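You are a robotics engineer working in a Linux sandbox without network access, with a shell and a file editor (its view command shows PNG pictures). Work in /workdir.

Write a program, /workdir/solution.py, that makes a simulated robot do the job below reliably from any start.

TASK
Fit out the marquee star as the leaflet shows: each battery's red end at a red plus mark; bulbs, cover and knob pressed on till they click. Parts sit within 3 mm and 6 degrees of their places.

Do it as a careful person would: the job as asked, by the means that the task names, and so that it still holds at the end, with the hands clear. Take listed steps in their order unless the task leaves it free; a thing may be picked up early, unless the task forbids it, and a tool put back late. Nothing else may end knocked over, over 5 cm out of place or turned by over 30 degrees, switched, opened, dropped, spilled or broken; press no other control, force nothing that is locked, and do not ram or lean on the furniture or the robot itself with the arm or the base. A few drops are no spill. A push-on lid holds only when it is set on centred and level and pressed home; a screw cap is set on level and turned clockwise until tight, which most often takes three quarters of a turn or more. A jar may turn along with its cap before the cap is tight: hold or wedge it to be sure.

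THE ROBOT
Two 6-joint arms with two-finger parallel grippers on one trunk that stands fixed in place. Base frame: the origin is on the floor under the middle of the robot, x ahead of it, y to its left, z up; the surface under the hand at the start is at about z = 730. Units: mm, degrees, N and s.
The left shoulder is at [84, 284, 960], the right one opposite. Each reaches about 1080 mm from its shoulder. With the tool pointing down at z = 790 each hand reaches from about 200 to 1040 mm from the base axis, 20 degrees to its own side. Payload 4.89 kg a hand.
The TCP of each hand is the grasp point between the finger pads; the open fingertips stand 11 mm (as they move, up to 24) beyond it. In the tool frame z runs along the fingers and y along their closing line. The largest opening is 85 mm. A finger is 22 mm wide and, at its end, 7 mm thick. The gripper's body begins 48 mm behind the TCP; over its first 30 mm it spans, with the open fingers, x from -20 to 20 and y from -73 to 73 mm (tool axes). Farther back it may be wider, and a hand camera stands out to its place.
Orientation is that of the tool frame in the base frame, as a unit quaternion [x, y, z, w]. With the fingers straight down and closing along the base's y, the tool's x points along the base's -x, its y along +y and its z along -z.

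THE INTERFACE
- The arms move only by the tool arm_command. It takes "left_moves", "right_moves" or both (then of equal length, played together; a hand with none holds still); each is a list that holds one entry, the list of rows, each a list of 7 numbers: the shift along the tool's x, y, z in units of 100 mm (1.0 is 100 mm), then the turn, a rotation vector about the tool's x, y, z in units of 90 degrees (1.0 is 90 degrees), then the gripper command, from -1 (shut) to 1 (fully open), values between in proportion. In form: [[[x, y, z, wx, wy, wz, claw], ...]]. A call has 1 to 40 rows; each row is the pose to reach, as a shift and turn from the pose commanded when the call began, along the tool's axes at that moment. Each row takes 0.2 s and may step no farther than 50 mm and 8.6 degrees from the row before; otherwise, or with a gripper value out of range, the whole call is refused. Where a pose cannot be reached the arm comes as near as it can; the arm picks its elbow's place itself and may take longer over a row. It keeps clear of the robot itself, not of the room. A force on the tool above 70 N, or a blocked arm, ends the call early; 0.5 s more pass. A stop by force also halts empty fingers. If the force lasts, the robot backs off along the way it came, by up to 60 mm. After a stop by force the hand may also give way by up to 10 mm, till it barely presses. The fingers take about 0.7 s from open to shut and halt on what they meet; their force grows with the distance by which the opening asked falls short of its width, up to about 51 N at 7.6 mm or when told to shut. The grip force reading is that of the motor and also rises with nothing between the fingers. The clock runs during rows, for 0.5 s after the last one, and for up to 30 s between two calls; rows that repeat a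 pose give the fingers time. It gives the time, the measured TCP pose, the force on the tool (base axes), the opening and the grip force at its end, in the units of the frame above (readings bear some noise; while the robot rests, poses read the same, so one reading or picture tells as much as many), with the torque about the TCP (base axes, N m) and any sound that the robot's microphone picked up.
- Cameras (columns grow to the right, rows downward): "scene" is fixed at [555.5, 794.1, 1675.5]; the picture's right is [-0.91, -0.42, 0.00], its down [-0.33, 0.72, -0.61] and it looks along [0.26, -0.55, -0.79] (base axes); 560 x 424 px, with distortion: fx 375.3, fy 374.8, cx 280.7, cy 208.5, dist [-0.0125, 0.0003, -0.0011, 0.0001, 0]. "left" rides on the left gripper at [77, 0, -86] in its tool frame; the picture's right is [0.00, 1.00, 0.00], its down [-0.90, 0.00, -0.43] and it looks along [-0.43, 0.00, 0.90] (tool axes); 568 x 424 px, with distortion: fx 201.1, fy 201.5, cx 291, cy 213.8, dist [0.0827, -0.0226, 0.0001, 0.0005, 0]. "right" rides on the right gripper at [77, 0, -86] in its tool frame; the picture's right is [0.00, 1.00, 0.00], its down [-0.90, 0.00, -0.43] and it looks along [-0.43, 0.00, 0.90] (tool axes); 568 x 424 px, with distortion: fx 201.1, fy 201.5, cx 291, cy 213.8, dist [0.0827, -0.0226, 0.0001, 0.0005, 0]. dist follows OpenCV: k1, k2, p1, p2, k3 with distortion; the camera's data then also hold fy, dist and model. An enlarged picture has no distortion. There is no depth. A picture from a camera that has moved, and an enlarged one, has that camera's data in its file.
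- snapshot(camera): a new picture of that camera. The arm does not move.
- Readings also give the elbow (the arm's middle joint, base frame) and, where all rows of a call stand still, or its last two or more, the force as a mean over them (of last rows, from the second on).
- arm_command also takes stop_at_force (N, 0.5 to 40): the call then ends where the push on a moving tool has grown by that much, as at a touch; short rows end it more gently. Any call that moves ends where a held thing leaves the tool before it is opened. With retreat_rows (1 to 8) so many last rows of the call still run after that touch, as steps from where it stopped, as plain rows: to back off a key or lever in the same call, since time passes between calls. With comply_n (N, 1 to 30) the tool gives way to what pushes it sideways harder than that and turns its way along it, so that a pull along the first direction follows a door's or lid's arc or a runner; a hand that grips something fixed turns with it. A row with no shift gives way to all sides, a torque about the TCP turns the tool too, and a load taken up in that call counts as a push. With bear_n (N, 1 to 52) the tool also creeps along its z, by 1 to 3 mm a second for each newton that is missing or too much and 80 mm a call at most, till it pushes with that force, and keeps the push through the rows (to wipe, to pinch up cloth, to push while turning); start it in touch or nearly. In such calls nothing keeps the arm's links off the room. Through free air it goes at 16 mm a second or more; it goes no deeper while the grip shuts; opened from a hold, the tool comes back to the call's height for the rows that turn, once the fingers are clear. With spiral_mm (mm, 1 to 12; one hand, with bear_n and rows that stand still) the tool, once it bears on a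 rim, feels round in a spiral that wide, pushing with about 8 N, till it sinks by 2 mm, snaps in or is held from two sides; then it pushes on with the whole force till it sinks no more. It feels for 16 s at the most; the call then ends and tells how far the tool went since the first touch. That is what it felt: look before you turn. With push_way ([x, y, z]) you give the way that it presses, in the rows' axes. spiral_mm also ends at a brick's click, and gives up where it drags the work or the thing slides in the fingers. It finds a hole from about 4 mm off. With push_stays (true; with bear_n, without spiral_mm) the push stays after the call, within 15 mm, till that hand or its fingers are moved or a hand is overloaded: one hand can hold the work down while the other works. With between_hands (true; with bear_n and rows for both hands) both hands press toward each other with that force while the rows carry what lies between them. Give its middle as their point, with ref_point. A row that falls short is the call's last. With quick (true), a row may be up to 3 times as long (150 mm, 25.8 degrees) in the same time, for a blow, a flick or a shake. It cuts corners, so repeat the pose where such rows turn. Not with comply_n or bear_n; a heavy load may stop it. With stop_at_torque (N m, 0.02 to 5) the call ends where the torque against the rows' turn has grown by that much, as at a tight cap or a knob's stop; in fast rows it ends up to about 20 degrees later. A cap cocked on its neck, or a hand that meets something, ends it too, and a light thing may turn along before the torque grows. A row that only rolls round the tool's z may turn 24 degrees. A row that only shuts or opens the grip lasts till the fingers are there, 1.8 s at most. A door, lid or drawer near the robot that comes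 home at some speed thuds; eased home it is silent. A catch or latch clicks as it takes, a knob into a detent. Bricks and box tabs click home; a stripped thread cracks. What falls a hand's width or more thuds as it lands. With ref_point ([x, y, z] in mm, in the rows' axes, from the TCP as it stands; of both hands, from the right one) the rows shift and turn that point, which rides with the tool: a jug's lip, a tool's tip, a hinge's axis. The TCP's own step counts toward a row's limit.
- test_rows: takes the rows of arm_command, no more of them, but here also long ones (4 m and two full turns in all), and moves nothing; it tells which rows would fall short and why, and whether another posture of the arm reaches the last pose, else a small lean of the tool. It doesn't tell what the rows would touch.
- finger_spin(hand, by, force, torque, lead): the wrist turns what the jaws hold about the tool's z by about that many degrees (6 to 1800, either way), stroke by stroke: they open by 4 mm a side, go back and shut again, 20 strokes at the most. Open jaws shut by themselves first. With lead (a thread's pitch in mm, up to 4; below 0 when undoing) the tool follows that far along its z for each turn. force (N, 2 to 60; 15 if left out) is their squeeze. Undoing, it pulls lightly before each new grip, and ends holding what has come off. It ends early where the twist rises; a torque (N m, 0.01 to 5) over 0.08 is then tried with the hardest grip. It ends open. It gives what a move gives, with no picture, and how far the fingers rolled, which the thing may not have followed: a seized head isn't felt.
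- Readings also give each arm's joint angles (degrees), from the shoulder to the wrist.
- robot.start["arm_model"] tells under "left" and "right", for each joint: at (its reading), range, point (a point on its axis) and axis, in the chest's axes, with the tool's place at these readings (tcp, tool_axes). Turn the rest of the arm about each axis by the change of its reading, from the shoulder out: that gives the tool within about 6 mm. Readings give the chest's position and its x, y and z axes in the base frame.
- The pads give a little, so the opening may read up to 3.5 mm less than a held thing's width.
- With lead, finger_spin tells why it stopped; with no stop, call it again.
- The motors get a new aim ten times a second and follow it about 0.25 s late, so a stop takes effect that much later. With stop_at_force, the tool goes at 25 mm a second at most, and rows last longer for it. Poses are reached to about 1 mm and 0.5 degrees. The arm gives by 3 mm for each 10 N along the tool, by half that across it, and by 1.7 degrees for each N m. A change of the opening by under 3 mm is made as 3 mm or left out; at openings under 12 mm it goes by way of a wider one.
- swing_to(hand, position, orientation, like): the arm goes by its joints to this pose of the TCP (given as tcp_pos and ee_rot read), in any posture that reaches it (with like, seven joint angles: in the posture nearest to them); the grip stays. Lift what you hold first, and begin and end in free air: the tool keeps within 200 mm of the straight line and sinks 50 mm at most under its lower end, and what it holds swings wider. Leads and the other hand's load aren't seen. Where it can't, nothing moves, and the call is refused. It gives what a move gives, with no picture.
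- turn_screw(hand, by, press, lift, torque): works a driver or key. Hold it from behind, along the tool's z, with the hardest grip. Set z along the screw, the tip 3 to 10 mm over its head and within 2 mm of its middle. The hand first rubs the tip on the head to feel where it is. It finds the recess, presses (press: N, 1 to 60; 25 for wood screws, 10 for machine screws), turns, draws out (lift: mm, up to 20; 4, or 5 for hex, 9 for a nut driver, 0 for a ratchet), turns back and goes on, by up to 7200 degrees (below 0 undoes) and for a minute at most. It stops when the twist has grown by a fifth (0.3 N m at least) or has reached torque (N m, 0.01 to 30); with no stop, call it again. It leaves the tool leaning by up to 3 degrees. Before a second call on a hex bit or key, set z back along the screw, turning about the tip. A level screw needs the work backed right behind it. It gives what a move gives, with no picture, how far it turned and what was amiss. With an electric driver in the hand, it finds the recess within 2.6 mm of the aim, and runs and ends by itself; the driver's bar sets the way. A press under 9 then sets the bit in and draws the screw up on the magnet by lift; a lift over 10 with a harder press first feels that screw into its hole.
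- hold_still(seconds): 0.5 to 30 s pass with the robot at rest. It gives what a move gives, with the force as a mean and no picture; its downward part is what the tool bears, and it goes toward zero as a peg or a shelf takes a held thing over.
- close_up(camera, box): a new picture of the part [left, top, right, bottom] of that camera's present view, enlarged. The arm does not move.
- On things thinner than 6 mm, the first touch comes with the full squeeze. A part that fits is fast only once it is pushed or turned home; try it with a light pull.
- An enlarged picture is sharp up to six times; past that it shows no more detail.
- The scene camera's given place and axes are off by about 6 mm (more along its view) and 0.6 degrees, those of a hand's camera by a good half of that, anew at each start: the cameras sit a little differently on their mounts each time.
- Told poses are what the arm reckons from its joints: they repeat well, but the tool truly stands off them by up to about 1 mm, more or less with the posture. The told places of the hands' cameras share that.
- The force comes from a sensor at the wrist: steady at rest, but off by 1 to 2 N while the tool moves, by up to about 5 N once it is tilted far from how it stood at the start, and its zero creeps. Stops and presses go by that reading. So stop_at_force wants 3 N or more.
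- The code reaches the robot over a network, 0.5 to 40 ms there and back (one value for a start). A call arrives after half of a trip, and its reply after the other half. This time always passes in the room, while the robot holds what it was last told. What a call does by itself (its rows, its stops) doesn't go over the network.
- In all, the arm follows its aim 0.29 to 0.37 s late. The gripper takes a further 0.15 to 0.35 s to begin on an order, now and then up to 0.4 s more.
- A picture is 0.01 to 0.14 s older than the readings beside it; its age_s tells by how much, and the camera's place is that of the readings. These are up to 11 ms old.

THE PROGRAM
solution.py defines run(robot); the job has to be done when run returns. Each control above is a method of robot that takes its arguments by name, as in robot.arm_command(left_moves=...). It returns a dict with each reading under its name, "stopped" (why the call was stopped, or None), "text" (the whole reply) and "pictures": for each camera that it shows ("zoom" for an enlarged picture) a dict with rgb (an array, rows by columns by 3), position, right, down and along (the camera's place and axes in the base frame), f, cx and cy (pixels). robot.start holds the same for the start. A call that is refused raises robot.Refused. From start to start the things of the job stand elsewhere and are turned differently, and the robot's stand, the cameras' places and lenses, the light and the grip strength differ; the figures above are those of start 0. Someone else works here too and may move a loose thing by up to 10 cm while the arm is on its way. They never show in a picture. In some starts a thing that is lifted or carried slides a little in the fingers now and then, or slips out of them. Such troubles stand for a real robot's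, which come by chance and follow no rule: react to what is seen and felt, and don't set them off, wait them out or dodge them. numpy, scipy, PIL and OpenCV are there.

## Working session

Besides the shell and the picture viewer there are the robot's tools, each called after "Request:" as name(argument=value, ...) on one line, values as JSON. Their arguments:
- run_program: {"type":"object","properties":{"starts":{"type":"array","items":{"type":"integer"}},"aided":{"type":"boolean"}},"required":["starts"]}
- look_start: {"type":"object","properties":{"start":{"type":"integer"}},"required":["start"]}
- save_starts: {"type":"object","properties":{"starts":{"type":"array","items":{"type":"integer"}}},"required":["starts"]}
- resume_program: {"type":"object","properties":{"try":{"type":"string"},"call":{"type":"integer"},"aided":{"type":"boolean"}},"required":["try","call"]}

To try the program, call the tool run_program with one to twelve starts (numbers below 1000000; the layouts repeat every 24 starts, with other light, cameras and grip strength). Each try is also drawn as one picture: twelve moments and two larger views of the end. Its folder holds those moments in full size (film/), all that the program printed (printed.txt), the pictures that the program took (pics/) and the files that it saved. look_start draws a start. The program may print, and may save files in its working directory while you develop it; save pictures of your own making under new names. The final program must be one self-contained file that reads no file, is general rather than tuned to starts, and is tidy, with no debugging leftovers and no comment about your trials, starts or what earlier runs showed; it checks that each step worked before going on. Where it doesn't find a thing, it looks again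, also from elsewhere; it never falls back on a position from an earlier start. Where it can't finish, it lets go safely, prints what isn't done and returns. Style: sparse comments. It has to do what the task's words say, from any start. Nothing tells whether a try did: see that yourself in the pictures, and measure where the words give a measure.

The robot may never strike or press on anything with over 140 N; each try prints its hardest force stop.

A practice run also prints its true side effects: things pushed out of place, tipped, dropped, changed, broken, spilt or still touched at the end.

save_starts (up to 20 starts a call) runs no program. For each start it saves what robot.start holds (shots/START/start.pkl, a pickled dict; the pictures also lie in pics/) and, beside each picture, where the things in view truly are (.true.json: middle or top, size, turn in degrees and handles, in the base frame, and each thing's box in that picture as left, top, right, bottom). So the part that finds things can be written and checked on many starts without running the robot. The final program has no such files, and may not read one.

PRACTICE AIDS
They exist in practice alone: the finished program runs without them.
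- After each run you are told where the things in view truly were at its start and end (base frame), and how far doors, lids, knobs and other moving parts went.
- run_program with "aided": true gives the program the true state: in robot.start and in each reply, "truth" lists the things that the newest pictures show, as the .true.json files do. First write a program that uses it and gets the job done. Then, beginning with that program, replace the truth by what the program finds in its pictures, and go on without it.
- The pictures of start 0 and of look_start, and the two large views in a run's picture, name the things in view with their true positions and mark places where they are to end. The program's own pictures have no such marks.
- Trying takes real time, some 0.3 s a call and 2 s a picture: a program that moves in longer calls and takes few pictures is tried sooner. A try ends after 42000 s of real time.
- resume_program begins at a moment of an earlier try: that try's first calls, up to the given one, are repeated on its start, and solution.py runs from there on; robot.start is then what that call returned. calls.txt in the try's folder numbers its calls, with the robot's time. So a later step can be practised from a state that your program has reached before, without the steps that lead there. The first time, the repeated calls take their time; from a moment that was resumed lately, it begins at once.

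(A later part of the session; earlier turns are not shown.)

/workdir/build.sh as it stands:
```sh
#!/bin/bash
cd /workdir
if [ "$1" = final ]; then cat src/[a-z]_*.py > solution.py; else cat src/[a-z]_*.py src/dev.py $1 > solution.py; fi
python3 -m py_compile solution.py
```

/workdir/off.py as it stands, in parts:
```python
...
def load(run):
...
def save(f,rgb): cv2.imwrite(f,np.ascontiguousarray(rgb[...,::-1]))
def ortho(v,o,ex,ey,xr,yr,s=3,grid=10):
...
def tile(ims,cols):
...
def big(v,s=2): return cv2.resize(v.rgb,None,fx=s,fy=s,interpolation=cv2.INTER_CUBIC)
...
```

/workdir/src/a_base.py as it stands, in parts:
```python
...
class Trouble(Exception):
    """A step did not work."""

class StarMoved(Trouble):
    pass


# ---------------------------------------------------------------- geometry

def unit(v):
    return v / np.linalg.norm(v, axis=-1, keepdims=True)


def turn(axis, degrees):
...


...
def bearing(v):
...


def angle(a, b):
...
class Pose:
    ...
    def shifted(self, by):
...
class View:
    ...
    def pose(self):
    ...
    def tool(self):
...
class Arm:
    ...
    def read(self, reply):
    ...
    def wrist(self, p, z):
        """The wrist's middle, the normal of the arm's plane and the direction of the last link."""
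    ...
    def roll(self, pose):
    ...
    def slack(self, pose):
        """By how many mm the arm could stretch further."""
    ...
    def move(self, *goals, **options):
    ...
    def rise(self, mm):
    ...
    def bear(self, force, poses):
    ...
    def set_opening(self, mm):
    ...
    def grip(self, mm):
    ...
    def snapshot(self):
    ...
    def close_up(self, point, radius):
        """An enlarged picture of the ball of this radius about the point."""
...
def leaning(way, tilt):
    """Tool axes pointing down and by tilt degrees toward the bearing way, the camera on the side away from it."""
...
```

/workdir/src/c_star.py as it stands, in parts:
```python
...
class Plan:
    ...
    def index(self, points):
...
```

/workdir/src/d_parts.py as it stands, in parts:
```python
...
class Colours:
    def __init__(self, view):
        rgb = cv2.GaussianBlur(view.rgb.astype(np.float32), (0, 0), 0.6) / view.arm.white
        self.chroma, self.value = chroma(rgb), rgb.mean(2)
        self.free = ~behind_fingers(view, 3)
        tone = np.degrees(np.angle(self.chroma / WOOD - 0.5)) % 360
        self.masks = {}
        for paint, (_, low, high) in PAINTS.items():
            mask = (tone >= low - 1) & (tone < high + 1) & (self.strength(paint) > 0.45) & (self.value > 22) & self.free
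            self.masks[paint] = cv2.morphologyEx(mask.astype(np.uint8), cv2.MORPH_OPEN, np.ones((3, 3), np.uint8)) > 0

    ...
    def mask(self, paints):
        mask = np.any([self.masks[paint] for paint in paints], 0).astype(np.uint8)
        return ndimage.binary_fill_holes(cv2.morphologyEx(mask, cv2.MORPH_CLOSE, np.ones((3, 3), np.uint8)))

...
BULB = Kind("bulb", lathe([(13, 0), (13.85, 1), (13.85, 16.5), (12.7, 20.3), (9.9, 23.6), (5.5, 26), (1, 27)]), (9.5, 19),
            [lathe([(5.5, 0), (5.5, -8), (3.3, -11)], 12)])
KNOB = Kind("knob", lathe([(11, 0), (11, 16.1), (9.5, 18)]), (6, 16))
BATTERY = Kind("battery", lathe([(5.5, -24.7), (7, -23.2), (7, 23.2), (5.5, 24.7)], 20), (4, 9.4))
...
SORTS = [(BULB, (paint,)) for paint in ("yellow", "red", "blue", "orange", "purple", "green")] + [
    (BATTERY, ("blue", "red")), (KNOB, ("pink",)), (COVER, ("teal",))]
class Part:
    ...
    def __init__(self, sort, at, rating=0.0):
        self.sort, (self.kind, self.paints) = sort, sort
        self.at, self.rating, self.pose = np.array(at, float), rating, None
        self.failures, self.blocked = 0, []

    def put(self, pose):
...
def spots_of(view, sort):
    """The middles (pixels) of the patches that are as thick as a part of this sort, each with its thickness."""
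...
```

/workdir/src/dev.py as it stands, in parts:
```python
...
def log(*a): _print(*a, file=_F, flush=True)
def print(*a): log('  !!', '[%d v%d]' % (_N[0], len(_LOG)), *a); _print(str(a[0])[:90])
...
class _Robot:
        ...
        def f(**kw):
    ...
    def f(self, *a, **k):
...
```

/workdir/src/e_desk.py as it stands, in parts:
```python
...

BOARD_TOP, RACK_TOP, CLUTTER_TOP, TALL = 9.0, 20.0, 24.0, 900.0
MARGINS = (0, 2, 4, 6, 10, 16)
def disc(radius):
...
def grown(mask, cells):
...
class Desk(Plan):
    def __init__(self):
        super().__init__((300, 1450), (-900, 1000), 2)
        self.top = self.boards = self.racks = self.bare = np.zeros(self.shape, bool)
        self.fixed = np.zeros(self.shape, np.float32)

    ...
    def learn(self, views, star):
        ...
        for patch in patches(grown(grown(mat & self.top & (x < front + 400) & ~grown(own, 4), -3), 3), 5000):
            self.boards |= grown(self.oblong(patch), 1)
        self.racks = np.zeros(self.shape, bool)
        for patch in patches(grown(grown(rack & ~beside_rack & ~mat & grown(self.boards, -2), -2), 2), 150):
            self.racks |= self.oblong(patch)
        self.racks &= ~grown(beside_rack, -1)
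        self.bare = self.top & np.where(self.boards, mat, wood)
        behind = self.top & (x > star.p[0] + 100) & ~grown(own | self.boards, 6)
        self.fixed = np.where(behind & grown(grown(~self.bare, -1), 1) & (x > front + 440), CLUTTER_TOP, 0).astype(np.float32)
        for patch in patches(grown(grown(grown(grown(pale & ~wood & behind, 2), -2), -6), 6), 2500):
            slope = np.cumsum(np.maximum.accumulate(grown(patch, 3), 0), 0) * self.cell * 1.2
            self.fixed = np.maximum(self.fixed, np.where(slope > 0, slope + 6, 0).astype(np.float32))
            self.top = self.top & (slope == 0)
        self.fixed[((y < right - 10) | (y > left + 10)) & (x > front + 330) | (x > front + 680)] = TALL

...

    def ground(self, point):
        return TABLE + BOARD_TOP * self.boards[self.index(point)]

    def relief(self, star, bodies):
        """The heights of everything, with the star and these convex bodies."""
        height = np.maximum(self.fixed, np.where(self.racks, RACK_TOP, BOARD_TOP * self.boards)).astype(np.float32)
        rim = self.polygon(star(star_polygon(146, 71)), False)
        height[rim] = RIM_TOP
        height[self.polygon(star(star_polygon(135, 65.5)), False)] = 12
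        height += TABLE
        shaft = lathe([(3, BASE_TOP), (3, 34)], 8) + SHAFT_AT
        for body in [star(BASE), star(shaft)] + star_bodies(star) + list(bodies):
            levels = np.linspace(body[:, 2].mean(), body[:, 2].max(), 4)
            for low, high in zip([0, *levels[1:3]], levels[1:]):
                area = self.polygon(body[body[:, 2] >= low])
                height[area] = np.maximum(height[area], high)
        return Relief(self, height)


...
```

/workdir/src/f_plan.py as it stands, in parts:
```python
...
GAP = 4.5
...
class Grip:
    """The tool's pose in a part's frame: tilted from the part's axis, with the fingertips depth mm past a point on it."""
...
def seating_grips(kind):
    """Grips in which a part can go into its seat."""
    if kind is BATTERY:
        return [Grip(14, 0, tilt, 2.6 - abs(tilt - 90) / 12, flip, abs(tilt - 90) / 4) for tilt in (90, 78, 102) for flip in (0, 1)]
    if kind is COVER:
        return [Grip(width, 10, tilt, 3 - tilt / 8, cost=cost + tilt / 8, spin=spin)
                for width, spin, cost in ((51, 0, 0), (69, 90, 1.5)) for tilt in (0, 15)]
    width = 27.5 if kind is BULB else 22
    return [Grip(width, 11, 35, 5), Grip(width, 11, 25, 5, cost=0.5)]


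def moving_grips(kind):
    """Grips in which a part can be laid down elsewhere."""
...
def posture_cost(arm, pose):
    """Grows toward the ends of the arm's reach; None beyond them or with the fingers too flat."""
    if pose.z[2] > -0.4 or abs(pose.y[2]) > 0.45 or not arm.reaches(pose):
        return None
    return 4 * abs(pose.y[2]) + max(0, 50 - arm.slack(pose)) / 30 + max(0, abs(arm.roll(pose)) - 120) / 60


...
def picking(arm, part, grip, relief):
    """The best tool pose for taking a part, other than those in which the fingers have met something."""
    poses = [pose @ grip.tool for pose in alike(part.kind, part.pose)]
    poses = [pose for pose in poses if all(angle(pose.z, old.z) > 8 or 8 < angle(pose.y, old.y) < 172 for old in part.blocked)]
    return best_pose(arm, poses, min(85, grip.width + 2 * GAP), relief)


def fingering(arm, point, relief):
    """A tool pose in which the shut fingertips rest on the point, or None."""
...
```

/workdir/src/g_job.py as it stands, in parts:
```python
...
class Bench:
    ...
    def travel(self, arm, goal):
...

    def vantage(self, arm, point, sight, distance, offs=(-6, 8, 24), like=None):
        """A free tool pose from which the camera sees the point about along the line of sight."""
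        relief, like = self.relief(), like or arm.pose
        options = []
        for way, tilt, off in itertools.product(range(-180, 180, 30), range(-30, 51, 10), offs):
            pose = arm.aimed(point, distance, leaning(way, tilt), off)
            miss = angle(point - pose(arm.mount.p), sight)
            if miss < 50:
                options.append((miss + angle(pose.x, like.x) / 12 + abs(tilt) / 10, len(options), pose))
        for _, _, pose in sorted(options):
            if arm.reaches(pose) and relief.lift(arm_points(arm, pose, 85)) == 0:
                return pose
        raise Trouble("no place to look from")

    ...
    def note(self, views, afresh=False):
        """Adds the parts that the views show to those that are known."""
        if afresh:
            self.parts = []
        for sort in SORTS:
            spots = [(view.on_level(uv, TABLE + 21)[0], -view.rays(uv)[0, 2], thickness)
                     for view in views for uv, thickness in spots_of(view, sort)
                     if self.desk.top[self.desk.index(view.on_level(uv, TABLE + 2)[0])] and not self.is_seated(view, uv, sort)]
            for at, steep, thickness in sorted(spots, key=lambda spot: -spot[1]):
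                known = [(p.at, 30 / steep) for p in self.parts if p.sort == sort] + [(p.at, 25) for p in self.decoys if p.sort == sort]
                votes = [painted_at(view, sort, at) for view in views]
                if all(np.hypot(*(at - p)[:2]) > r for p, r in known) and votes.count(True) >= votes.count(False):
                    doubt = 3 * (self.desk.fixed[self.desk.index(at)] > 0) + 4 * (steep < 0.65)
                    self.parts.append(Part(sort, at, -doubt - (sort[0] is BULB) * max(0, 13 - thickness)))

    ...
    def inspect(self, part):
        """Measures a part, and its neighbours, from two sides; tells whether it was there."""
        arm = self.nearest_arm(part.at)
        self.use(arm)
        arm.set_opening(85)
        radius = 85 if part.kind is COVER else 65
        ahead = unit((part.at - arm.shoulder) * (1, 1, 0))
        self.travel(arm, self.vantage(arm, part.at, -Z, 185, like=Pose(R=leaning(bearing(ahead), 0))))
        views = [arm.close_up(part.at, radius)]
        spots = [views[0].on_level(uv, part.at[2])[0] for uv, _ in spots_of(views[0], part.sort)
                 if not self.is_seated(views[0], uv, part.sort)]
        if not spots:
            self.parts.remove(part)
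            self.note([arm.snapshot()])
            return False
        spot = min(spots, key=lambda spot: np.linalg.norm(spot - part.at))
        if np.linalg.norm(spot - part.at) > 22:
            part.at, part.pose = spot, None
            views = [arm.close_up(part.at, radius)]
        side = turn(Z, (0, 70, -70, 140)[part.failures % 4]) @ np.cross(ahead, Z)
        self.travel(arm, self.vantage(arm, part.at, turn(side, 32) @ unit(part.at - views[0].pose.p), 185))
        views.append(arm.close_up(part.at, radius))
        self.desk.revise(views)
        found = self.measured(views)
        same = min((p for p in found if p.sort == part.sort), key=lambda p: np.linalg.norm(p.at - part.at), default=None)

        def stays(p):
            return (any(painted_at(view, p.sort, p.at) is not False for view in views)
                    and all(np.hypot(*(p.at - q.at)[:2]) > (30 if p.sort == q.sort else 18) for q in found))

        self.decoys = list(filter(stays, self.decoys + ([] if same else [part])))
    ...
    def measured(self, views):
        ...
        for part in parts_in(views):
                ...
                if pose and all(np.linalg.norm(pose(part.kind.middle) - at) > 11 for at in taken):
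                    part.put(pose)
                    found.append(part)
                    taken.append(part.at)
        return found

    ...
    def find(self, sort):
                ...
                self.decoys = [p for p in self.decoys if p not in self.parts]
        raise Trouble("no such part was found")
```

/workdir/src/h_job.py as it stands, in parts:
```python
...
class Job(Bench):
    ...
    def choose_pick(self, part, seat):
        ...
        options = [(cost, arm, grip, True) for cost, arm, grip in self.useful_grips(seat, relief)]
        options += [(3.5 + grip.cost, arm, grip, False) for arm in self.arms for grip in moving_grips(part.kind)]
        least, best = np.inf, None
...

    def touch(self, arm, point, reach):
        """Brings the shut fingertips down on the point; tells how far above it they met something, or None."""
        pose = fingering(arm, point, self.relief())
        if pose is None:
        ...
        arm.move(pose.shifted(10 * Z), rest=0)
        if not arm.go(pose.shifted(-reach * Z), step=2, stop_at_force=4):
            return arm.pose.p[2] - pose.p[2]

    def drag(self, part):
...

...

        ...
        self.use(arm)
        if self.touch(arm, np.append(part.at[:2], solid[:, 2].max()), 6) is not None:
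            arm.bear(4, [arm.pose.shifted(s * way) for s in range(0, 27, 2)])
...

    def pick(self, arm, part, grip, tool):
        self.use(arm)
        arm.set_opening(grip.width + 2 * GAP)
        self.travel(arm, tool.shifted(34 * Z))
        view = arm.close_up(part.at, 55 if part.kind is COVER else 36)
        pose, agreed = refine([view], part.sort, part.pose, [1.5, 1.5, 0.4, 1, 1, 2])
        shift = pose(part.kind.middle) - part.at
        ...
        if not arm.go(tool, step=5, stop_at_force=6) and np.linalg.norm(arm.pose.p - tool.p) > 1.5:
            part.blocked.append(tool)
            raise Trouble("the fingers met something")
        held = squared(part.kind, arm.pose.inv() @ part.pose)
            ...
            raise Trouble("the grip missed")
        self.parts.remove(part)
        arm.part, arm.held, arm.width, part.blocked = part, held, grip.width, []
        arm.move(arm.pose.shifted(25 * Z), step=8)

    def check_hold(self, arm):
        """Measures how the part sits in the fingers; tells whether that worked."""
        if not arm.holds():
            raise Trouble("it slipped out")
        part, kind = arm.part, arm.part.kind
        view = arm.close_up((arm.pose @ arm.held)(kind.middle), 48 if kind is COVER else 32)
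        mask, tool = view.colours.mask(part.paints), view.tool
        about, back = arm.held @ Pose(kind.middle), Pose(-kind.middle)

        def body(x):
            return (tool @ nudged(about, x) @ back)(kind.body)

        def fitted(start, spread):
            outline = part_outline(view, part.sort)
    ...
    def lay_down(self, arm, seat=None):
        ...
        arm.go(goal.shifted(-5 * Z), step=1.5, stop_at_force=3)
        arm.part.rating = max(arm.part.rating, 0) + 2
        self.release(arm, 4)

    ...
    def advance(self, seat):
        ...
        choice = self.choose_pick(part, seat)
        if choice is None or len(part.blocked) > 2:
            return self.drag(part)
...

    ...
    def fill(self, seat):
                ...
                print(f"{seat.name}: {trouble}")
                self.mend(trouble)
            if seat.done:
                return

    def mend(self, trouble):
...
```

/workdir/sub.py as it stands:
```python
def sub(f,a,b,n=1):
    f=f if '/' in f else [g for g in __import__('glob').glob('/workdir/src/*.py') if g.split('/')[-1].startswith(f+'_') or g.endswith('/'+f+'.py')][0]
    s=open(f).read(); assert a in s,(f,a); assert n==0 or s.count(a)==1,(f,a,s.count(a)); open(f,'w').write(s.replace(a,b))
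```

```bash
cd /workdir && cat > /tmp/e.py <<'E'
from sub import sub
sub('d','''        self.masks = {}
''','''        self.masks, self.gleam = {}, disc(round(view.f[0] / 90))
''')
sub('d','''cv2.MORPH_CLOSE, np.ones((3, 3), np.uint8)))''','''cv2.MORPH_CLOSE, self.gleam))''')
sub('e','BOARD_TOP, RACK_TOP, CLUTTER_TOP, TALL = 9.0, 20.0, 24.0, 900.0','BOARD_TOP, RACK_TOP, CLUTTER_TOP, TALL = 9.0, 20.0, 14.0, 900.0')
sub('e','''        self.fixed = np.where(behind & grown(grown(~self.bare, -1), 1) & (x > front + 440), CLUTTER_TOP, 0).astype(np.float32)
''','''        self.clutter = behind & grown(grown(~self.bare, -1), 1) & (x > front + 440)
''')
sub('e','self.top = self.boards = self.racks = self.bare = np.zeros','self.top = self.boards = self.racks = self.bare = self.clutter = np.zeros')
sub('e','''        self.fixed[((y < right - 10) | (y > left + 10)) & (x > front + 330) | (x > front + 680)] = TALL''',
'''        self.fixed[((y < right - 12) | (y > left + 12)) & (x > front + 350) | (x > front + 680)] = TALL''')
sub('e','''    def ground(self, point):''','''    def explain(self, point):
        """What looked like clutter about this point is a part."""
        self.clutter = self.clutter & (np.linalg.norm(self.xy - point[:2], axis=2) > 42)

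    def ground(self, point):''')
sub('e','''        height = np.maximum(self.fixed, np.where(self.racks, RACK_TOP, BOARD_TOP * self.boards)).astype(np.float32)
''','''        height = np.max([self.fixed, RACK_TOP * self.racks, BOARD_TOP * self.boards, CLUTTER_TOP * self.clutter], 0).astype(np.float32)
''')
sub('g','doubt = 3 * (self.desk.fixed[self.desk.index(at)] > 0) + 4','doubt = 3 * self.desk.clutter[self.desk.index(at)] + 4')
sub('g','''        self.travel(arm, self.vantage(arm, part.at, -Z, 185, like=Pose(R=leaning(bearing(ahead), 0))))
''','''        side = turn(Z, (0, 70, -70, 140)[part.failures % 4]) @ np.cross(ahead, Z)
        sight = turn(side, -15 * (part.failures > 0)) @ -Z
        self.travel(arm, self.vantage(arm, part.at, sight, 185, like=Pose(R=leaning(bearing(ahead), 0))))
''')
sub('g','''            self.note([arm.snapshot()])
            return False
''','''            self.note([arm.snapshot()])
            for other in self.parts:
                if other.sort == part.sort and np.linalg.norm(other.at - part.at) < 25:
                    other.failures = part.failures + 1
            return False
''')
sub('g','''        side = turn(Z, (0, 70, -70, 140)[part.failures % 4]) @ np.cross(ahead, Z)
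        self.travel(arm, self.vantage(arm, part.at, turn(side, 32) @ unit(part.at - views[0].pose.p), 185))
''','''        first = unit(part.at - views[0].pose.p)
        self.travel(arm, self.vantage(arm, part.at, turn(side, 32) @ first, 185, unlike=first))
''')
sub('g','offs=(-6, 8, 24), like=None):','offs=(-6, 8, 24), like=None, unlike=Z):')
sub('g','''            miss = angle(point - pose(arm.mount.p), sight)
            if miss < 50:
''','''            ray = point - pose(arm.mount.p)
            miss = angle(ray, sight)
            if miss < 70 and angle(ray, unlike) > 16:
''')
sub('g','''                    part.put(pose)
                    found.append(part)
''','''                    part.put(pose)
                    self.desk.explain(part.at)
                    found.append(part)
''')
sub('f','''    width = 27.5 if kind is BULB else 22
    return [Grip(width, 11, 35, 5), Grip(width, 11, 25, 5, cost=0.5)]
''','''    if kind is KNOB:
        return [Grip(22, 11, 35, 5), Grip(22, 11, 25, 5, cost=0.5), Grip(22, 5, 35, -1, cost=0.7)]
    return [Grip(27.5, 11, 35, 5), Grip(27.5, 11, 25, 5, cost=0.5)]
''')
sub('f','''    width = 27.5 if kind is BULB else 22
    return [Grip(width, 9, tilt, depth - abs(tilt - 90) / 15, flip, (5.5 - depth) / 3 + abs(tilt - 90) / 50)
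            for tilt in (90, 70, 110, 55, 125) for depth in (5.5, 3) for flip in (0, 1)] + [
        Grip(width, 11, tilt, 5, cost=0.5) for tilt in (0, 20, 35)] + [Grip(width, 8, 145, 4, flip, 1) for flip in (0, 1)]
''','''    width, low, deep = (27.5, 8, 4) if kind is BULB else (22, 12, -1)
    across = [Grip(width, 9, tilt, depth - abs(tilt - 90) / 15, flip, (5.5 - depth) / 3 + abs(tilt - 90) / 50)
              for tilt in (90, 70, 110, 55, 125) for depth in (5.5, 3) for flip in (0, 1)]
    from_top = [Grip(width, 11, tilt, 5, cost=0.5) for tilt in (0, 20, 35)]
    return across + from_top + [Grip(width, low, 145, deep, flip, 1) for flip in (0, 1)]
''')
sub('f','''    return 4 * abs(pose.y[2]) + max(0, 50 - arm.slack(pose)) / 30 + max(0, abs(arm.roll(pose)) - 120) / 60
''','''    sideways = abs(pose.z @ arm.wrist(pose.p, pose.z)[1])
    return (4 * abs(pose.y[2]) + max(0, 50 - arm.slack(pose)) / 30 + max(0, abs(arm.roll(pose)) - 120) / 60
            + 15 * max(0, sideways - 0.8))
''')
sub('d','self.failures, self.blocked = 0, []','self.failures, self.moves, self.blocked = 0, 0, []')
sub('h','(3.5 + grip.cost, arm, grip, False)','(3.5 + 2 * part.moves + grip.cost, arm, grip, False)')
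sub('h','''        arm.part.rating = max(arm.part.rating, 0) + 2
''','''        arm.part.rating, arm.part.moves = max(arm.part.rating, 0) + 2, arm.part.moves + 1
''')
sub('h','''        arm.set_opening(grip.width + 2 * GAP)
        self.travel(arm, tool.shifted(34 * Z))
''','''        arm.set_opening(grip.width + 2 * GAP)
        part.blocked.append(tool)
        self.travel(arm, tool.shifted(34 * Z))
''')
sub('h','''            part.blocked.append(tool)
            raise Trouble("the fingers met something")''','''            raise Trouble("the fingers met something")''')
sub('h','len(part.blocked) > 2','len(part.blocked) > 3')
sub('f','other than those in which the fingers have met something','other than those that have failed')
sub('a','''class StarMoved(Trouble):
    pass
''','''class StarMoved(Trouble):
    pass


class NotFound(Trouble):
    pass
''')
sub('g','raise Trouble("no such part was found")','raise NotFound("no such part was found")')
sub('h','''                self.mend(trouble)
            if seat.done:''','''                self.mend(trouble)
                if isinstance(trouble, NotFound):
                    return
            if seat.done:''')
E
PYTHONPATH=. python3 /tmp/e.py && ./build.sh && cat > t1.py <<'E'
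from off import *
for run,ii in (('017_start0',(26,27)),('017_start3',(108,109,110,111))):
    vs,arms=load(run)
    for i in ii:
        v=vs[i]; print(v.tag,spots_of(v,SORTS[1]))
E
./py t1.py
```

```text
inspect [(array([279.21, 239.3 ]), np.float64(13.452446450684912))]
inspect [(array([294.67, 124.1 ]), np.float64(13.262032135982329))]
inspect [(array([289.99, 125.09]), np.float64(13.79056251589696)), (array([246.64, 287.28]), np.float64(14.782059903519173))]
inspect [(array([291.36, 239.88]), np.float64(13.47945847796136))]
inspect [(array([290.66, 127.75]), np.float64(13.395183462207822)), (array([248.58, 284.27]), np.float64(14.645044935543881))]
inspect [(array([289.92, 240.28]), np.float64(13.399730379764147))]
```

```bash
cd /workdir && cat > /tmp/e.py <<'E'
from sub import sub
sub('h','''    def touch(self, arm, point, reach):
        """Brings the shut fingertips down on the point; tells how far above it they met something, or None."""
        pose = fingering(arm, point, self.relief())''','''    def touch(self, arm, part, point):
        """Brings the shut fingertips down on this point of a part; tells how far above it they met something, or None."""
        pose = fingering(arm, point, self.relief(without=part))''')
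sub('h','pose.shifted(-reach * Z)','pose.shifted(-6 * Z)')
sub('h','self.touch(arm, np.append(part.at[:2], solid[:, 2].max()), 6)','self.touch(arm, part, np.append(part.at[:2], solid[:, 2].max()))')
sub('h','''        self.parts.remove(part)
        try:
            height = self.touch(arm, top, 6)
            if height is None or not -2.5 < height < 4.5:
                raise Trouble("it does not sit on its place")
            for force in (8,) if seat.kind is BATTERY else (24, 36, 50):
                before = arm.pose.p[2]
                arm.bear(force, [arm.pose] * 6)
                height += arm.pose.p[2] - before
                if height < 2.5 if seat.kind is BATTERY else any(hand.clicked for hand in self.arms):
                    seat.done = True
                    return arm.rise(40)
            raise Trouble("it did not go home")
        finally:
            if not seat.done:
                self.parts.append(part)
''','''        height = self.touch(arm, part, top)
        if height is None or not -2.5 < height < 4.5:
            raise Trouble("it does not sit on its place")
        for force in (8,) if seat.kind is BATTERY else (24, 36, 50):
            before = arm.pose.p[2]
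            arm.bear(force, [arm.pose] * 6)
            height += arm.pose.p[2] - before
            if height < 2.5 if seat.kind is BATTERY else any(hand.clicked for hand in self.arms):
                seat.done = True
                self.parts.remove(part)
                return arm.rise(40)
        raise Trouble("it did not go home")
''')
E
PYTHONPATH=. python3 /tmp/e.py && ./build.sh && cat > sumry.py <<'E'
import sys,glob,re
for d in sorted(glob.glob(f'/workdir/runs/{sys.argv[1]}*')):
    try: L=open(d+'/log.txt').read().split('\n')
    except Exception as e: print(d,e); continue
    print('#',d.split('/')[-1],'relays',sum('choose_rest' in l for l in L),'drags',sum(l.startswith('  drag') for l in L))
    out=[l.strip()[:170] for l in L if '!!' in l or 'FAILED' in l or 'Error' in l and ' ? ' not in l or 'short' in l or 'left the' in l or 'thud' in l]
    for l in out[:int(sys.argv[2]) if len(sys.argv)>2 else 14]: print('   ',l)
    if len(out)>14: print('    ...',len(out),out[-2:])
E
```

```text
(no output)
```

Request:
run_program(starts=[0,3,4,8])

```text
start 0: the program ran to its end; ended at 1012 s after 528 calls; force stops 0; side effects: none; picture: runs/019_start0/film.png
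truly, at the start (base frame, mm): marquee star middle [799.0, 100.0, 747.0], turned -90.0 degrees; star battery middle [699.0, -145.0, 750.0], turned -90.0 degrees; star battery middle [699.0, -250.0, 750.0], turned -90.0 degrees; marquee bulb middle [861.0, -367.0, 744.0], turned -36.0 degrees; marquee bulb middle [831.0, 485.0, 753.0], turned -111.0 degrees; marquee bulb middle [785.0, -135.0, 758.0], turned -90.0 degrees; marquee bulb middle [906.0, 545.0, 753.0], turned -37.0 degrees; marquee bulb middle [865.0, -135.0, 758.0], turned -90.0 degrees; marquee bulb middle [740.0, 413.0, 753.0], turned -111.0 degrees; marquee bulb middle [784.0, -265.0, 753.0], turned 46.0 degrees; marquee bulb middle [741.0, 622.0, 744.0], turned 125.0 degrees; marquee bulb middle [979.0, -325.0, 744.0], turned -6.0 degrees; marquee bulb middle [740.0, 367.0, 753.0], turned 149.0 degrees; marquee bulb middle [884.0, 221.0, 744.0], turned 60.0 degrees; battery cover middle [665.0, 344.0, 748.0], turned 25.0 degrees; dimmer knob middle [627.0, 267.0, 741.0], turned 125.0 degrees
truly, at the end (base frame, mm): marquee star middle [799.0, 100.0, 747.0], turned -90.0 degrees; marquee bulb middle [812.0, 100.0, 761.0], turned 91.0 degrees; marquee bulb middle [912.0, 100.0, 761.0], turned 89.0 degrees; marquee bulb middle [827.0, 52.0, 761.0], turned -128.0 degrees; marquee bulb middle [731.0, 41.0, 761.0], turned 79.0 degrees; marquee bulb middle [771.0, 129.0, 761.0], turned -18.0 degrees; marquee bulb middle [843.0, 195.0, 761.0], turned 55.0 degrees; marquee bulb middle [862.0, 100.0, 761.0], turned 91.0 degrees; marquee bulb middle [843.0, 5.0, 761.0], turned 23.0 degrees; marquee bulb middle [771.0, 71.0, 761.0], turned -64.0 degrees; marquee bulb middle [731.0, 159.0, 761.0],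 turned 12.0 degrees; marquee bulb middle [827.0, 147.0, 761.0], turned 10.0 degrees; battery cover middle [672.0, 135.0, 762.0], turned 90.0 degrees; dimmer knob middle [672.0, 45.0, 761.0], turned -16.0 degrees; jute bag middle [209.0, 669.0, 655.0]
The star is fitted out.
real 1154 cpu 58 views 126

start 3: the program ran to its end; ended at 29 s after 16 calls; force stops 0; side effects: none; picture: runs/019_start3/film.png
truly, at the start (base frame, mm): marquee star middle [799.0, 50.0, 747.0], turned -90.0 degrees; star battery middle [693.0, -197.0, 750.0], turned -94.0 degrees; star battery middle [686.0, -302.0, 750.0], turned -94.0 degrees; marquee bulb middle [849.0, -438.0, 744.0], turned -86.0 degrees; marquee bulb middle [749.0, 420.0, 753.0], turned -44.0 degrees; marquee bulb middle [816.0, -207.0, 753.0], turned 167.0 degrees; marquee bulb middle [613.0, 356.0, 744.0], turned -179.0 degrees; marquee bulb middle [948.0, -133.0, 744.0], turned -1.0 degrees; marquee bulb middle [736.0, 336.0, 753.0], turned -72.0 degrees; marquee bulb middle [809.0, -262.0, 753.0], turned 179.0 degrees; marquee bulb middle [839.0, 526.0, 745.0], turned -175.0 degrees; marquee bulb middle [1017.0, -360.0, 744.0], turned -46.0 degrees; marquee bulb middle [784.0, 338.0, 753.0], turned -92.0 degrees; marquee bulb middle [882.0, 228.0, 753.0], turned -144.0 degrees; battery cover middle [642.0, 276.0, 745.0], turned -105.0 degrees; dimmer knob middle [822.0, 254.0, 748.0], turned 18.0 degrees
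truly, at the end (base frame, mm): marquee star middle [862.0, 39.0, 747.0], turned -91.0 degrees; star battery middle [693.0, -197.0, 750.0], turned -94.0 degrees; star battery middle [686.0, -302.0, 750.0], turned -94.0 degrees; marquee bulb middle [849.0, -438.0, 744.0], turned -86.0 degrees; marquee bulb middle [749.0, 420.0, 753.0], turned -44.0 degrees; marquee bulb middle [816.0, -207.0, 753.0], turned 167.0 degrees; marquee bulb middle [613.0, 356.0, 744.0], turned -179.0 degrees; marquee bulb middle [948.0, -133.0, 744.0], turned -1.0 degrees; marquee bulb middle [736.0, 336.0, 753.0], turned -72.0 degrees; marquee bulb middle [809.0, -262.0, 753.0], turned 179.0 degrees; marquee bulb middle [839.0, 526.0, 745.0], turned -175.0 degrees; marquee bulb middle [1017.0, -360.0, 744.0], turned -46.0 degrees; marquee bulb middle [784.0, 338.0, 753.0], turned -92.0 degrees; marquee bulb middle [882.0, 228.0, 753.0], turned -144.0 degrees; battery cover middle [642.0, 276.0, 745.0], turned -105.0 degrees; dimmer knob middle [822.0, 254.0, 748.0], turned 18.0 degrees
stopped: the left camera could not be calibrated
not done: everything
real 45 cpu 2 views 6

start 4: the program ran to its end; ended at 1171 s after 597 calls; force stops 0; side effects: none; picture: runs/019_start4/film.png
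truly, at the start (base frame, mm): marquee star middle [799.0, 50.0, 747.0], turned -90.0 degrees; star battery middle [688.0, -210.0, 750.0], turned -89.0 degrees; star battery middle [689.0, -315.0, 750.0], turned -89.0 degrees; marquee bulb middle [929.0, -467.0, 746.0], turned -104.0 degrees; marquee bulb middle [723.0, 373.0, 753.0], turned -31.0 degrees; marquee bulb middle [784.0, -322.0, 753.0], turned 168.0 degrees; marquee bulb middle [946.0, 425.0, 744.0], turned -155.0 degrees; marquee bulb middle [880.0, -170.0, 753.0], turned -175.0 degrees; marquee bulb middle [816.0, 414.0, 753.0], turned -38.0 degrees; marquee bulb middle [725.0, -210.0, 753.0], turned -92.0 degrees; marquee bulb middle [640.0, 497.0, 753.0], turned -50.0 degrees; marquee bulb middle [935.0, -342.0, 744.0], turned -149.0 degrees; marquee bulb middle [746.0, 424.0, 753.0], turned 165.0 degrees; marquee bulb middle [954.0, 308.0, 744.0], turned 168.0 degrees; battery cover middle [627.0, 341.0, 747.0], turned -171.0 degrees; dimmer knob middle [681.0, 220.0, 739.0], turned -47.0 degrees
truly, at the end (base frame, mm): marquee star middle [799.0, 50.0, 747.0], turned -90.0 degrees; marquee bulb middle [811.0, 50.0, 761.0], turned 14.0 degrees; marquee bulb middle [911.0, 49.0, 761.0], turned 89.0 degrees; marquee bulb middle [827.0, 2.0, 761.0], turned 125.0 degrees; marquee bulb middle [771.0, 20.0, 761.0], turned 90.0 degrees; marquee bulb middle [771.0, 79.0, 761.0], turned 90.0 degrees; marquee bulb middle [827.0, 97.0, 761.0], turned 125.0 degrees; marquee bulb middle [861.0, 50.0, 761.0], turned 90.0 degrees; marquee bulb middle [842.0, -46.0, 761.0], turned 125.0 degrees; marquee bulb middle [730.0, -9.0, 761.0], turned -164.0 degrees; marquee bulb middle [731.0, 109.0, 761.0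], turned -19.0 degrees; marquee bulb middle [842.0, 145.0, 761.0], turned -75.0 degrees; battery cover middle [671.0, 85.0, 762.0], turned -90.0 degrees; dimmer knob middle [671.0, -5.0, 761.0], turned -126.0 degrees; jute bag middle [211.0, 618.0, 655.0]; first chair seat middle [270.0, 700.0, 618.0], turned to 0.0 degrees (shut 0.0, open 360.0)
truly, parts that move: first chair seat turns from 0 (shut) to 360 (open) degrees: 0 at the start, 0 to 0 on the way, 0 at the end
The star is fitted out.
real 1402 cpu 75 views 147

start 8: the program ran to its end; ended at 1143 s after 585 calls; force stops 0; side effects: none; picture: runs/019_start8/film.png
truly, at the start (base frame, mm): marquee star middle [899.0, 7.0, 747.0], turned -93.0 degrees; star battery middle [779.0, -235.0, 750.0], turned -94.0 degrees; star battery middle [773.0, -340.0, 750.0], turned -94.0 degrees; marquee bulb middle [891.0, -465.0, 744.0], turned 92.0 degrees; marquee bulb middle [936.0, 305.0, 754.0], turned -89.0 degrees; marquee bulb middle [908.0, -362.0, 753.0], turned -49.0 degrees; marquee bulb middle [977.0, 434.0, 753.0], turned -91.0 degrees; marquee bulb middle [1023.0, -158.0, 744.0], turned 66.0 degrees; marquee bulb middle [885.0, 310.0, 758.0], turned -90.0 degrees; marquee bulb middle [837.0, -370.0, 753.0], turned -150.0 degrees; marquee bulb middle [718.0, 217.0, 744.0], turned 68.0 degrees; marquee bulb middle [1084.0, -325.0, 744.0], turned -148.0 degrees; marquee bulb middle [885.0, 235.0, 758.0], turned -90.0 degrees; marquee bulb middle [1046.0, 207.0, 744.0], turned 35.0 degrees; battery cover middle [793.0, 377.0, 748.0], turned 50.0 degrees; dimmer knob middle [715.0, 279.0, 741.0], turned -97.0 degrees
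truly, at the end (base frame, mm): marquee star middle [900.0, 7.0, 747.0], turned -93.0 degrees; marquee bulb middle [912.0, 6.0, 761.0], turned -12.0 degrees; marquee bulb middle [962.0, 4.0, 761.0], turned 141.0 degrees; marquee bulb middle [939.0, -90.0, 761.0], turned 114.0 degrees; marquee bulb middle [871.0, -21.0, 761.0], turned 91.0 degrees; marquee bulb middle [873.0, 37.0, 761.0], turned -167.0 degrees; marquee bulb middle [930.0, 53.0, 761.0], turned 40.0 degrees; marquee bulb middle [1012.0, 2.0, 761.0], turned 113.0 degrees; marquee bulb middle [926.0, -42.0, 761.0], turned 19.0 degrees; marquee bulb middle [829.0, -49.0, 761.0], turned 173.0 degrees; marquee bulb middle [834.0, 68.0, 761.0], turned -90.0 degrees; marquee bulb middle [947.0, 100.0, 761.0], turned 130.0 degrees; battery cover middle [774.0, 47.0, 762.0], turned 87.0 degrees; dimmer knob middle [770.0, -43.0, 761.0], turned 11.0 degrees; jute bag middle [311.0, 568.0, 655.0]; first chair seat middle [370.0, 650.0, 618.0], turned to 0.0 degrees (shut 0.0, open 360.0)
truly, parts that move: first chair seat turns from 0 (shut) to 360 (open) degrees: 0 at the start, 0 to 0 on the way, 0 at the end
far battery: stopped in row 10 (right hand): the held thing left the tool; the commanded p
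The star is fitted out.
real 1286 cpu 59 views 135
```

```bash
cd /workdir && python3 sumry.py 019 && grep -A32 "== far battery" runs/019_start8/log.txt | cut -c1-200
```

```text
# 019_start0 relays 7 drags 1
    inspect v86 FAILED ('purple',) [905. 543. 751.]
    !! [528 v126] The star is fitted out.
    !! [528 v126] real 1154 cpu 58 views 126
# 019_start3 relays 0 drags 0
    !! [12 v6] stopped: the left camera could not be calibrated
    !! [16 v6] not done: everything
    !! [16 v6] real 45 cpu 2 views 6
# 019_start4 relays 9 drags 0
    inspect v92 FAILED ('blue',) [ 687. -310.  751.]
    !! [597 v147] The star is fitted out.
    !! [597 v147] real 1402 cpu 75 views 147
# 019_start8 relays 8 drags 2
    [476] t=932 set_in ['stopped in row 10 (right hand): the held thing left the tool; the commanded pose is now the measured one']
    !! [476 v113] far battery: stopped in row 10 (right hand): the held thing left the tool; the commanded pose is now the measured one
    !! [585 v135] The star is fitted out.
    !! [585 v135] real 1286 cpu 59 views 135
== far battery [call 465, view 110]
  choose_pick v112 [ 780. -234.  750.] [-0.06 -1.   -0.  ] ('right', True, array([ 0.,  0., -1.]), np.float64(-7.8), np.float64(17.0))
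    [473] pick [ 0.5 -0.5 -0.5] F[-0.4  0.2  0.8] 
  pick v113 [ 0. -0.  0.] 100.0 13.6
    [476] t=932 set_in ['stopped in row 10 (right hand): the held thing left the tool; the commanded pose is now the measured one']
  !! [476 v113] far battery: stopped in row 10 (right hand): the held thing left the tool; the commanded pose is now the measured one
  choose_pick v116 [784. -76. 757.] [-0.06 -1.   -0.03] ('right', True, array([ 0.01,  0.24, -0.97]), np.float64(5.2), np.float64(1.0))
    [489] pick [-0.1  0.6 -0.4] F[-0.6 -0.2  0.9] 
  pick v117 [-0.1 -1.5  0. ] 94.0 13.6
  check_hold v118 [ 1.2 -0.1  0.9  0.   0.4 -0. ] 100.6 13.6
  track_star v119 [ 0.3 -0.   0.2 -0. ] 92.4 242
    [497] set_in [0.1 0.1 3.2] F[-0.5  0.2  0.4] 
    [502] touch [ 0.1  0.3 -1.1] F[-0.7  0.5  1.4] 
    [503] bear 8 h -1.3 F[-1.6  0.2  7.4] 
== near battery [call 504, view 119]
  choose_pick v121 [ 773. -339.  749.] [-0.06 -1.   -0.  ] ('right', True, array([ 0.,  0., -1.]), np.float64(-7.8), np.float64(17.0))
    [512] pick [ 0.1 -0.  -0.4] F[-0.9  0.3  0.6] 
  pick v122 [-0.1 -0.1  0.1] 100.0 13.6
  check_hold v123 [ 0.1 -0.1 -0.1  0.  -0.8 -0. ] 100.0 13.6
  track_star v124 [ 0.1 -0.1 -0.  -0. ] 95.2 138
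    [521] set_in [-0.2  0.2  2.5] F[-0.7  0.5  0. ] 
    [526] touch [ 0.2  0.2 -1.3] F[-0.9  0.7  2.1] 
    [527] bear 8 h -1.5 F[-1.8 -0.3  7.7] 
== knob [call 528, view 124]
  choose_pick v126 [715. 280. 741.] [-0.99  0.11  0.03] ('right', True, array([ 0.8 , -0.09, -0.59]), np.float64(-5.8), np.float64(8.1))
    [539] pick [ 0.5 -0.  -0. ] F[-1.9  1.   0.5] 
  pick v127 [-0.5  0.7 -0. ] 100.0 21.2
  check_hold v128 [ 0.2 -0.   0.2  0.   0.6 -0. ] 100.0 21.2
  track_star v129 [-0.4  0.6  0.2  0.1] 80.6 199
    [548] set_in [-0.  -0.2  3.8] F[-1.6  0.4  0.7] 
    [553] touch [-0.1  0.1  0.4] F[-0.1  0.7  1.2] 
    [554] bear 24 h 0.0 F[-6.3 -2.1 24. ] 
    [555] bear 36 h -0.9 F[-10.   -3.6  35.4] ['heard: snap']
```

View /workdir/runs/019_start8/film.png

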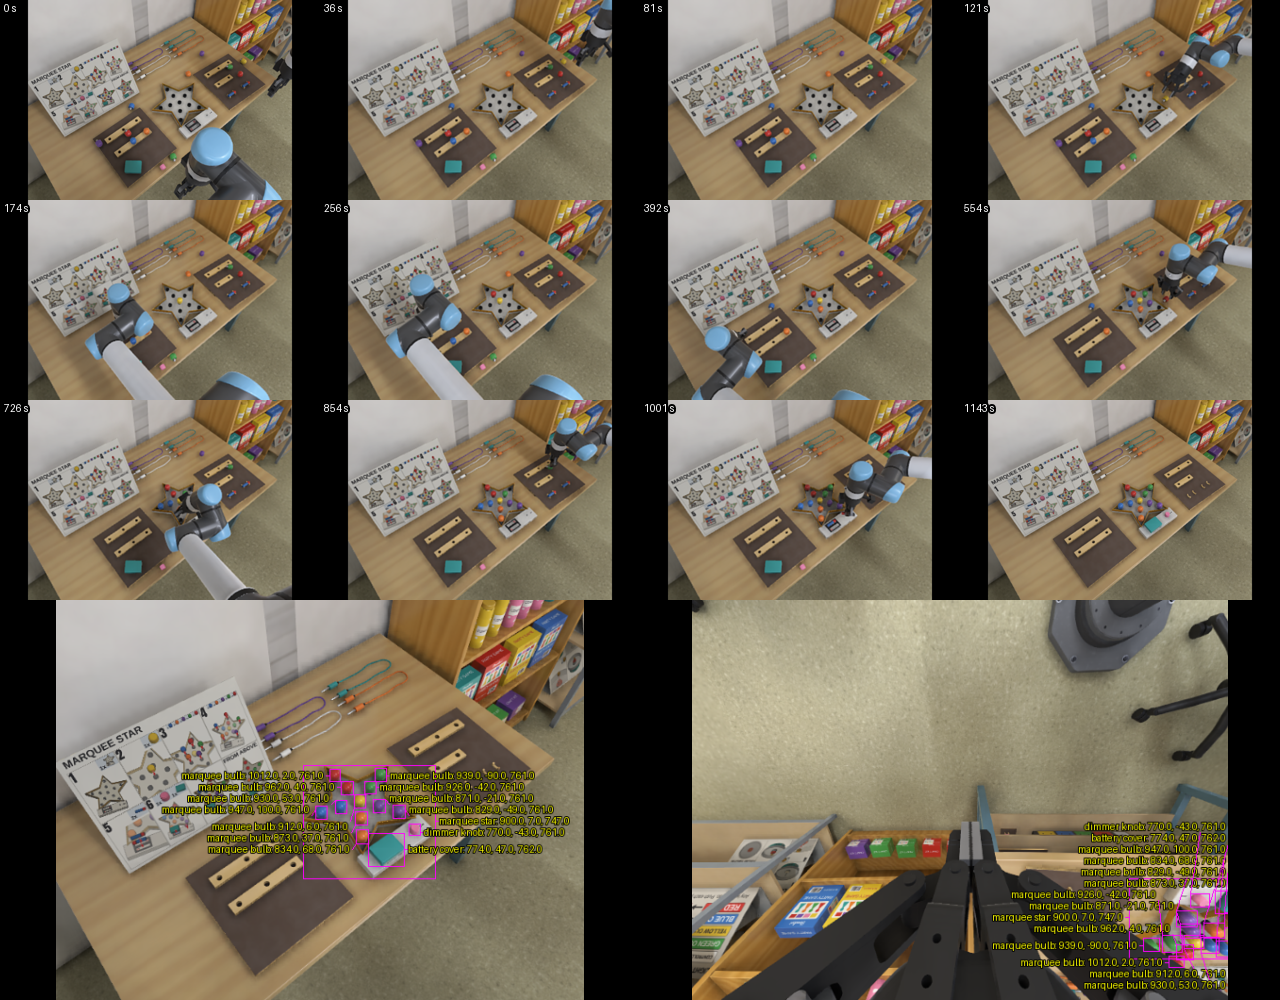

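```bash
cd /workdir && ls runs/00[1-6]*/pics | head -70 | tr '\n' ' '; ls pics tmp | head -30 | tr '\n' ' '
```

```text
pics:  tmp: a.png b.png ba.pkl ba.py ba2.py ba3.py ba4.py m0.png m1.png m2.png m3.png mont.py o.py tr.py ls: cannot access 'runs/00[1-6]*/pics': No such file or directory
```

```bash
cd /workdir && cat > t1.py <<'E'
from off import *
vs,arms=load('019_start8')
ov=[v for v in vs[:18] if v.tag=='overview']
v=vs[len(vs)-1]; print(v.tag)
star=Pose(*v.d['star'])
top=ortho(v,star.p+35*Z,-star.y,-star.x,(-170,170),(-170,190),2,0)
save('/tmp/a.png',tile([big(ov[1],2)[300:,150:1000][::-1,::-1],top],2))
E
./py t1.py; ls runs | head; cat > exp/leaf.py <<'E'

def work(self):
    arm = self.arms[0]
    arm.move(Pose([760, 450, 1000], leaning(0, 60) @ turn(Z, 0)))
    for p in ([1130, 520, 840],):
        arm.snapshot(); arm.close_up(np.array(p, float), 190)
    arm.close_up(np.array([1180, 330, 900.]), 90); arm.close_up(np.array([1180, 450, 900.]), 90)
Job.work = work
Job.withdraw = lambda self: None
E
```

```text
review
003_start0
005_start0
006_start0
007_start1
007_start12
007_start17
007_start3
007_start6
007_start8
008_start0
```

View /tmp/a.png

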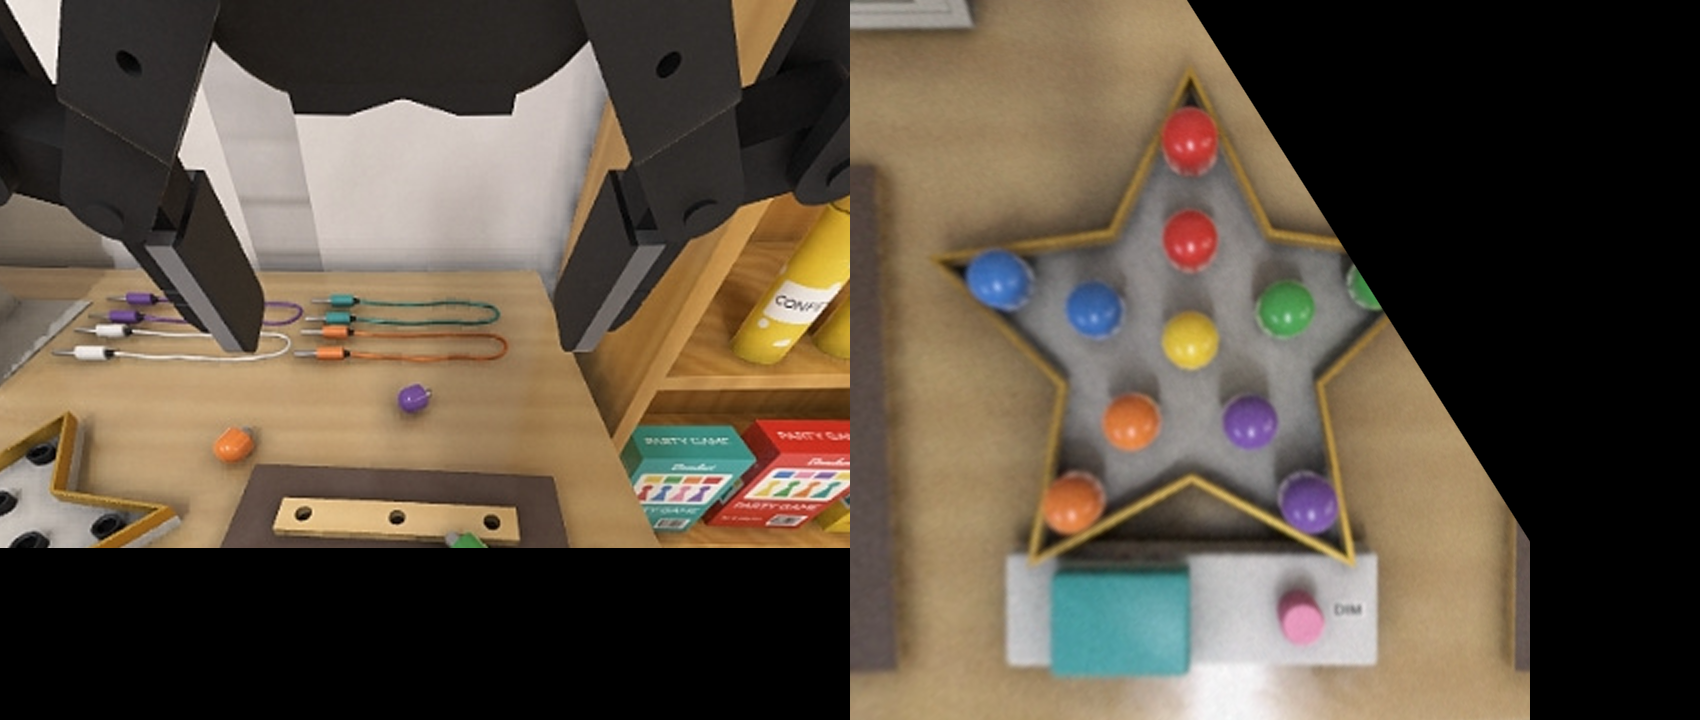

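```bash
cd /workdir && cat > exp/leaf.py <<'E'

def work(self):
    arm = self.arms[0]
    arm.move(Pose([820, 470, 950], leaning(0, 45)))
    arm.close_up(np.array([1130, 470, 840.]), 230)
    arm.close_up(np.array([1130, 350, 840.]), 130)
Job.work = work
Job.withdraw = lambda self: None
E
./build.sh exp/leaf.py; echo "019_start0 0" > resume.txt
```

```text
(no output)
```

Request:
run_program(starts=[0])

```text
start 0: the program ran to its end; ended at 3 s after 3 calls; force stops 0; side effects: none; picture: runs/020_start0/film.png
truly, at the start (base frame, mm): marquee star middle [799.0, 100.0, 747.0], turned -90.0 degrees; star battery middle [699.0, -145.0, 750.0], turned -90.0 degrees; star battery middle [699.0, -250.0, 750.0], turned -90.0 degrees; marquee bulb middle [861.0, -367.0, 744.0], turned -36.0 degrees; marquee bulb middle [831.0, 485.0, 753.0], turned -111.0 degrees; marquee bulb middle [785.0, -135.0, 758.0], turned -90.0 degrees; marquee bulb middle [906.0, 545.0, 753.0], turned -37.0 degrees; marquee bulb middle [865.0, -135.0, 758.0], turned -90.0 degrees; marquee bulb middle [740.0, 413.0, 753.0], turned -111.0 degrees; marquee bulb middle [784.0, -265.0, 753.0], turned 46.0 degrees; marquee bulb middle [741.0, 622.0, 744.0], turned 125.0 degrees; marquee bulb middle [979.0, -325.0, 744.0], turned -6.0 degrees; marquee bulb middle [740.0, 367.0, 753.0], turned 149.0 degrees; marquee bulb middle [884.0, 221.0, 744.0], turned 60.0 degrees; battery cover middle [665.0, 344.0, 748.0], turned 25.0 degrees; dimmer knob middle [627.0, 267.0, 741.0], turned 125.0 degrees
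truly, at the end (base frame, mm): marquee star middle [799.0, 100.0, 747.0], turned -90.0 degrees; star battery middle [699.0, -145.0, 750.0], turned -90.0 degrees; star battery middle [699.0, -250.0, 750.0], turned -90.0 degrees; marquee bulb middle [861.0, -367.0, 744.0], turned -36.0 degrees; marquee bulb middle [831.0, 485.0, 753.0], turned -111.0 degrees; marquee bulb middle [785.0, -135.0, 758.0], turned -90.0 degrees; marquee bulb middle [906.0, 545.0, 753.0], turned -37.0 degrees; marquee bulb middle [865.0, -135.0, 758.0], turned -90.0 degrees; marquee bulb middle [740.0, 413.0, 753.0], turned -111.0 degrees; marquee bulb middle [784.0, -265.0, 753.0], turned 46.0 degrees; marquee bulb middle [741.0, 622.0, 744.0], turned 125.0 degrees; marquee bulb middle [979.0, -325.0, 744.0], turned -6.0 degrees; marquee bulb middle [740.0, 367.0, 753.0], turned 149.0 degrees; marquee bulb middle [884.0, 221.0, 744.0], turned 60.0 degrees; battery cover middle [665.0, 344.0, 748.0], turned 25.0 degrees; dimmer knob middle [627.0, 267.0, 741.0], turned 125.0 degrees
not done: everything
real 2 cpu 0 views 2
```

```bash
cd /workdir && ./build.sh && cat > t1.py <<'E'
from off import *
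vs,arms=load('020')
save('/tmp/a.png',tile([big(v,1.5)[::-1,::-1] for v in vs[:2]],2))
E
./py t1.py
```

```text
(no output)
```

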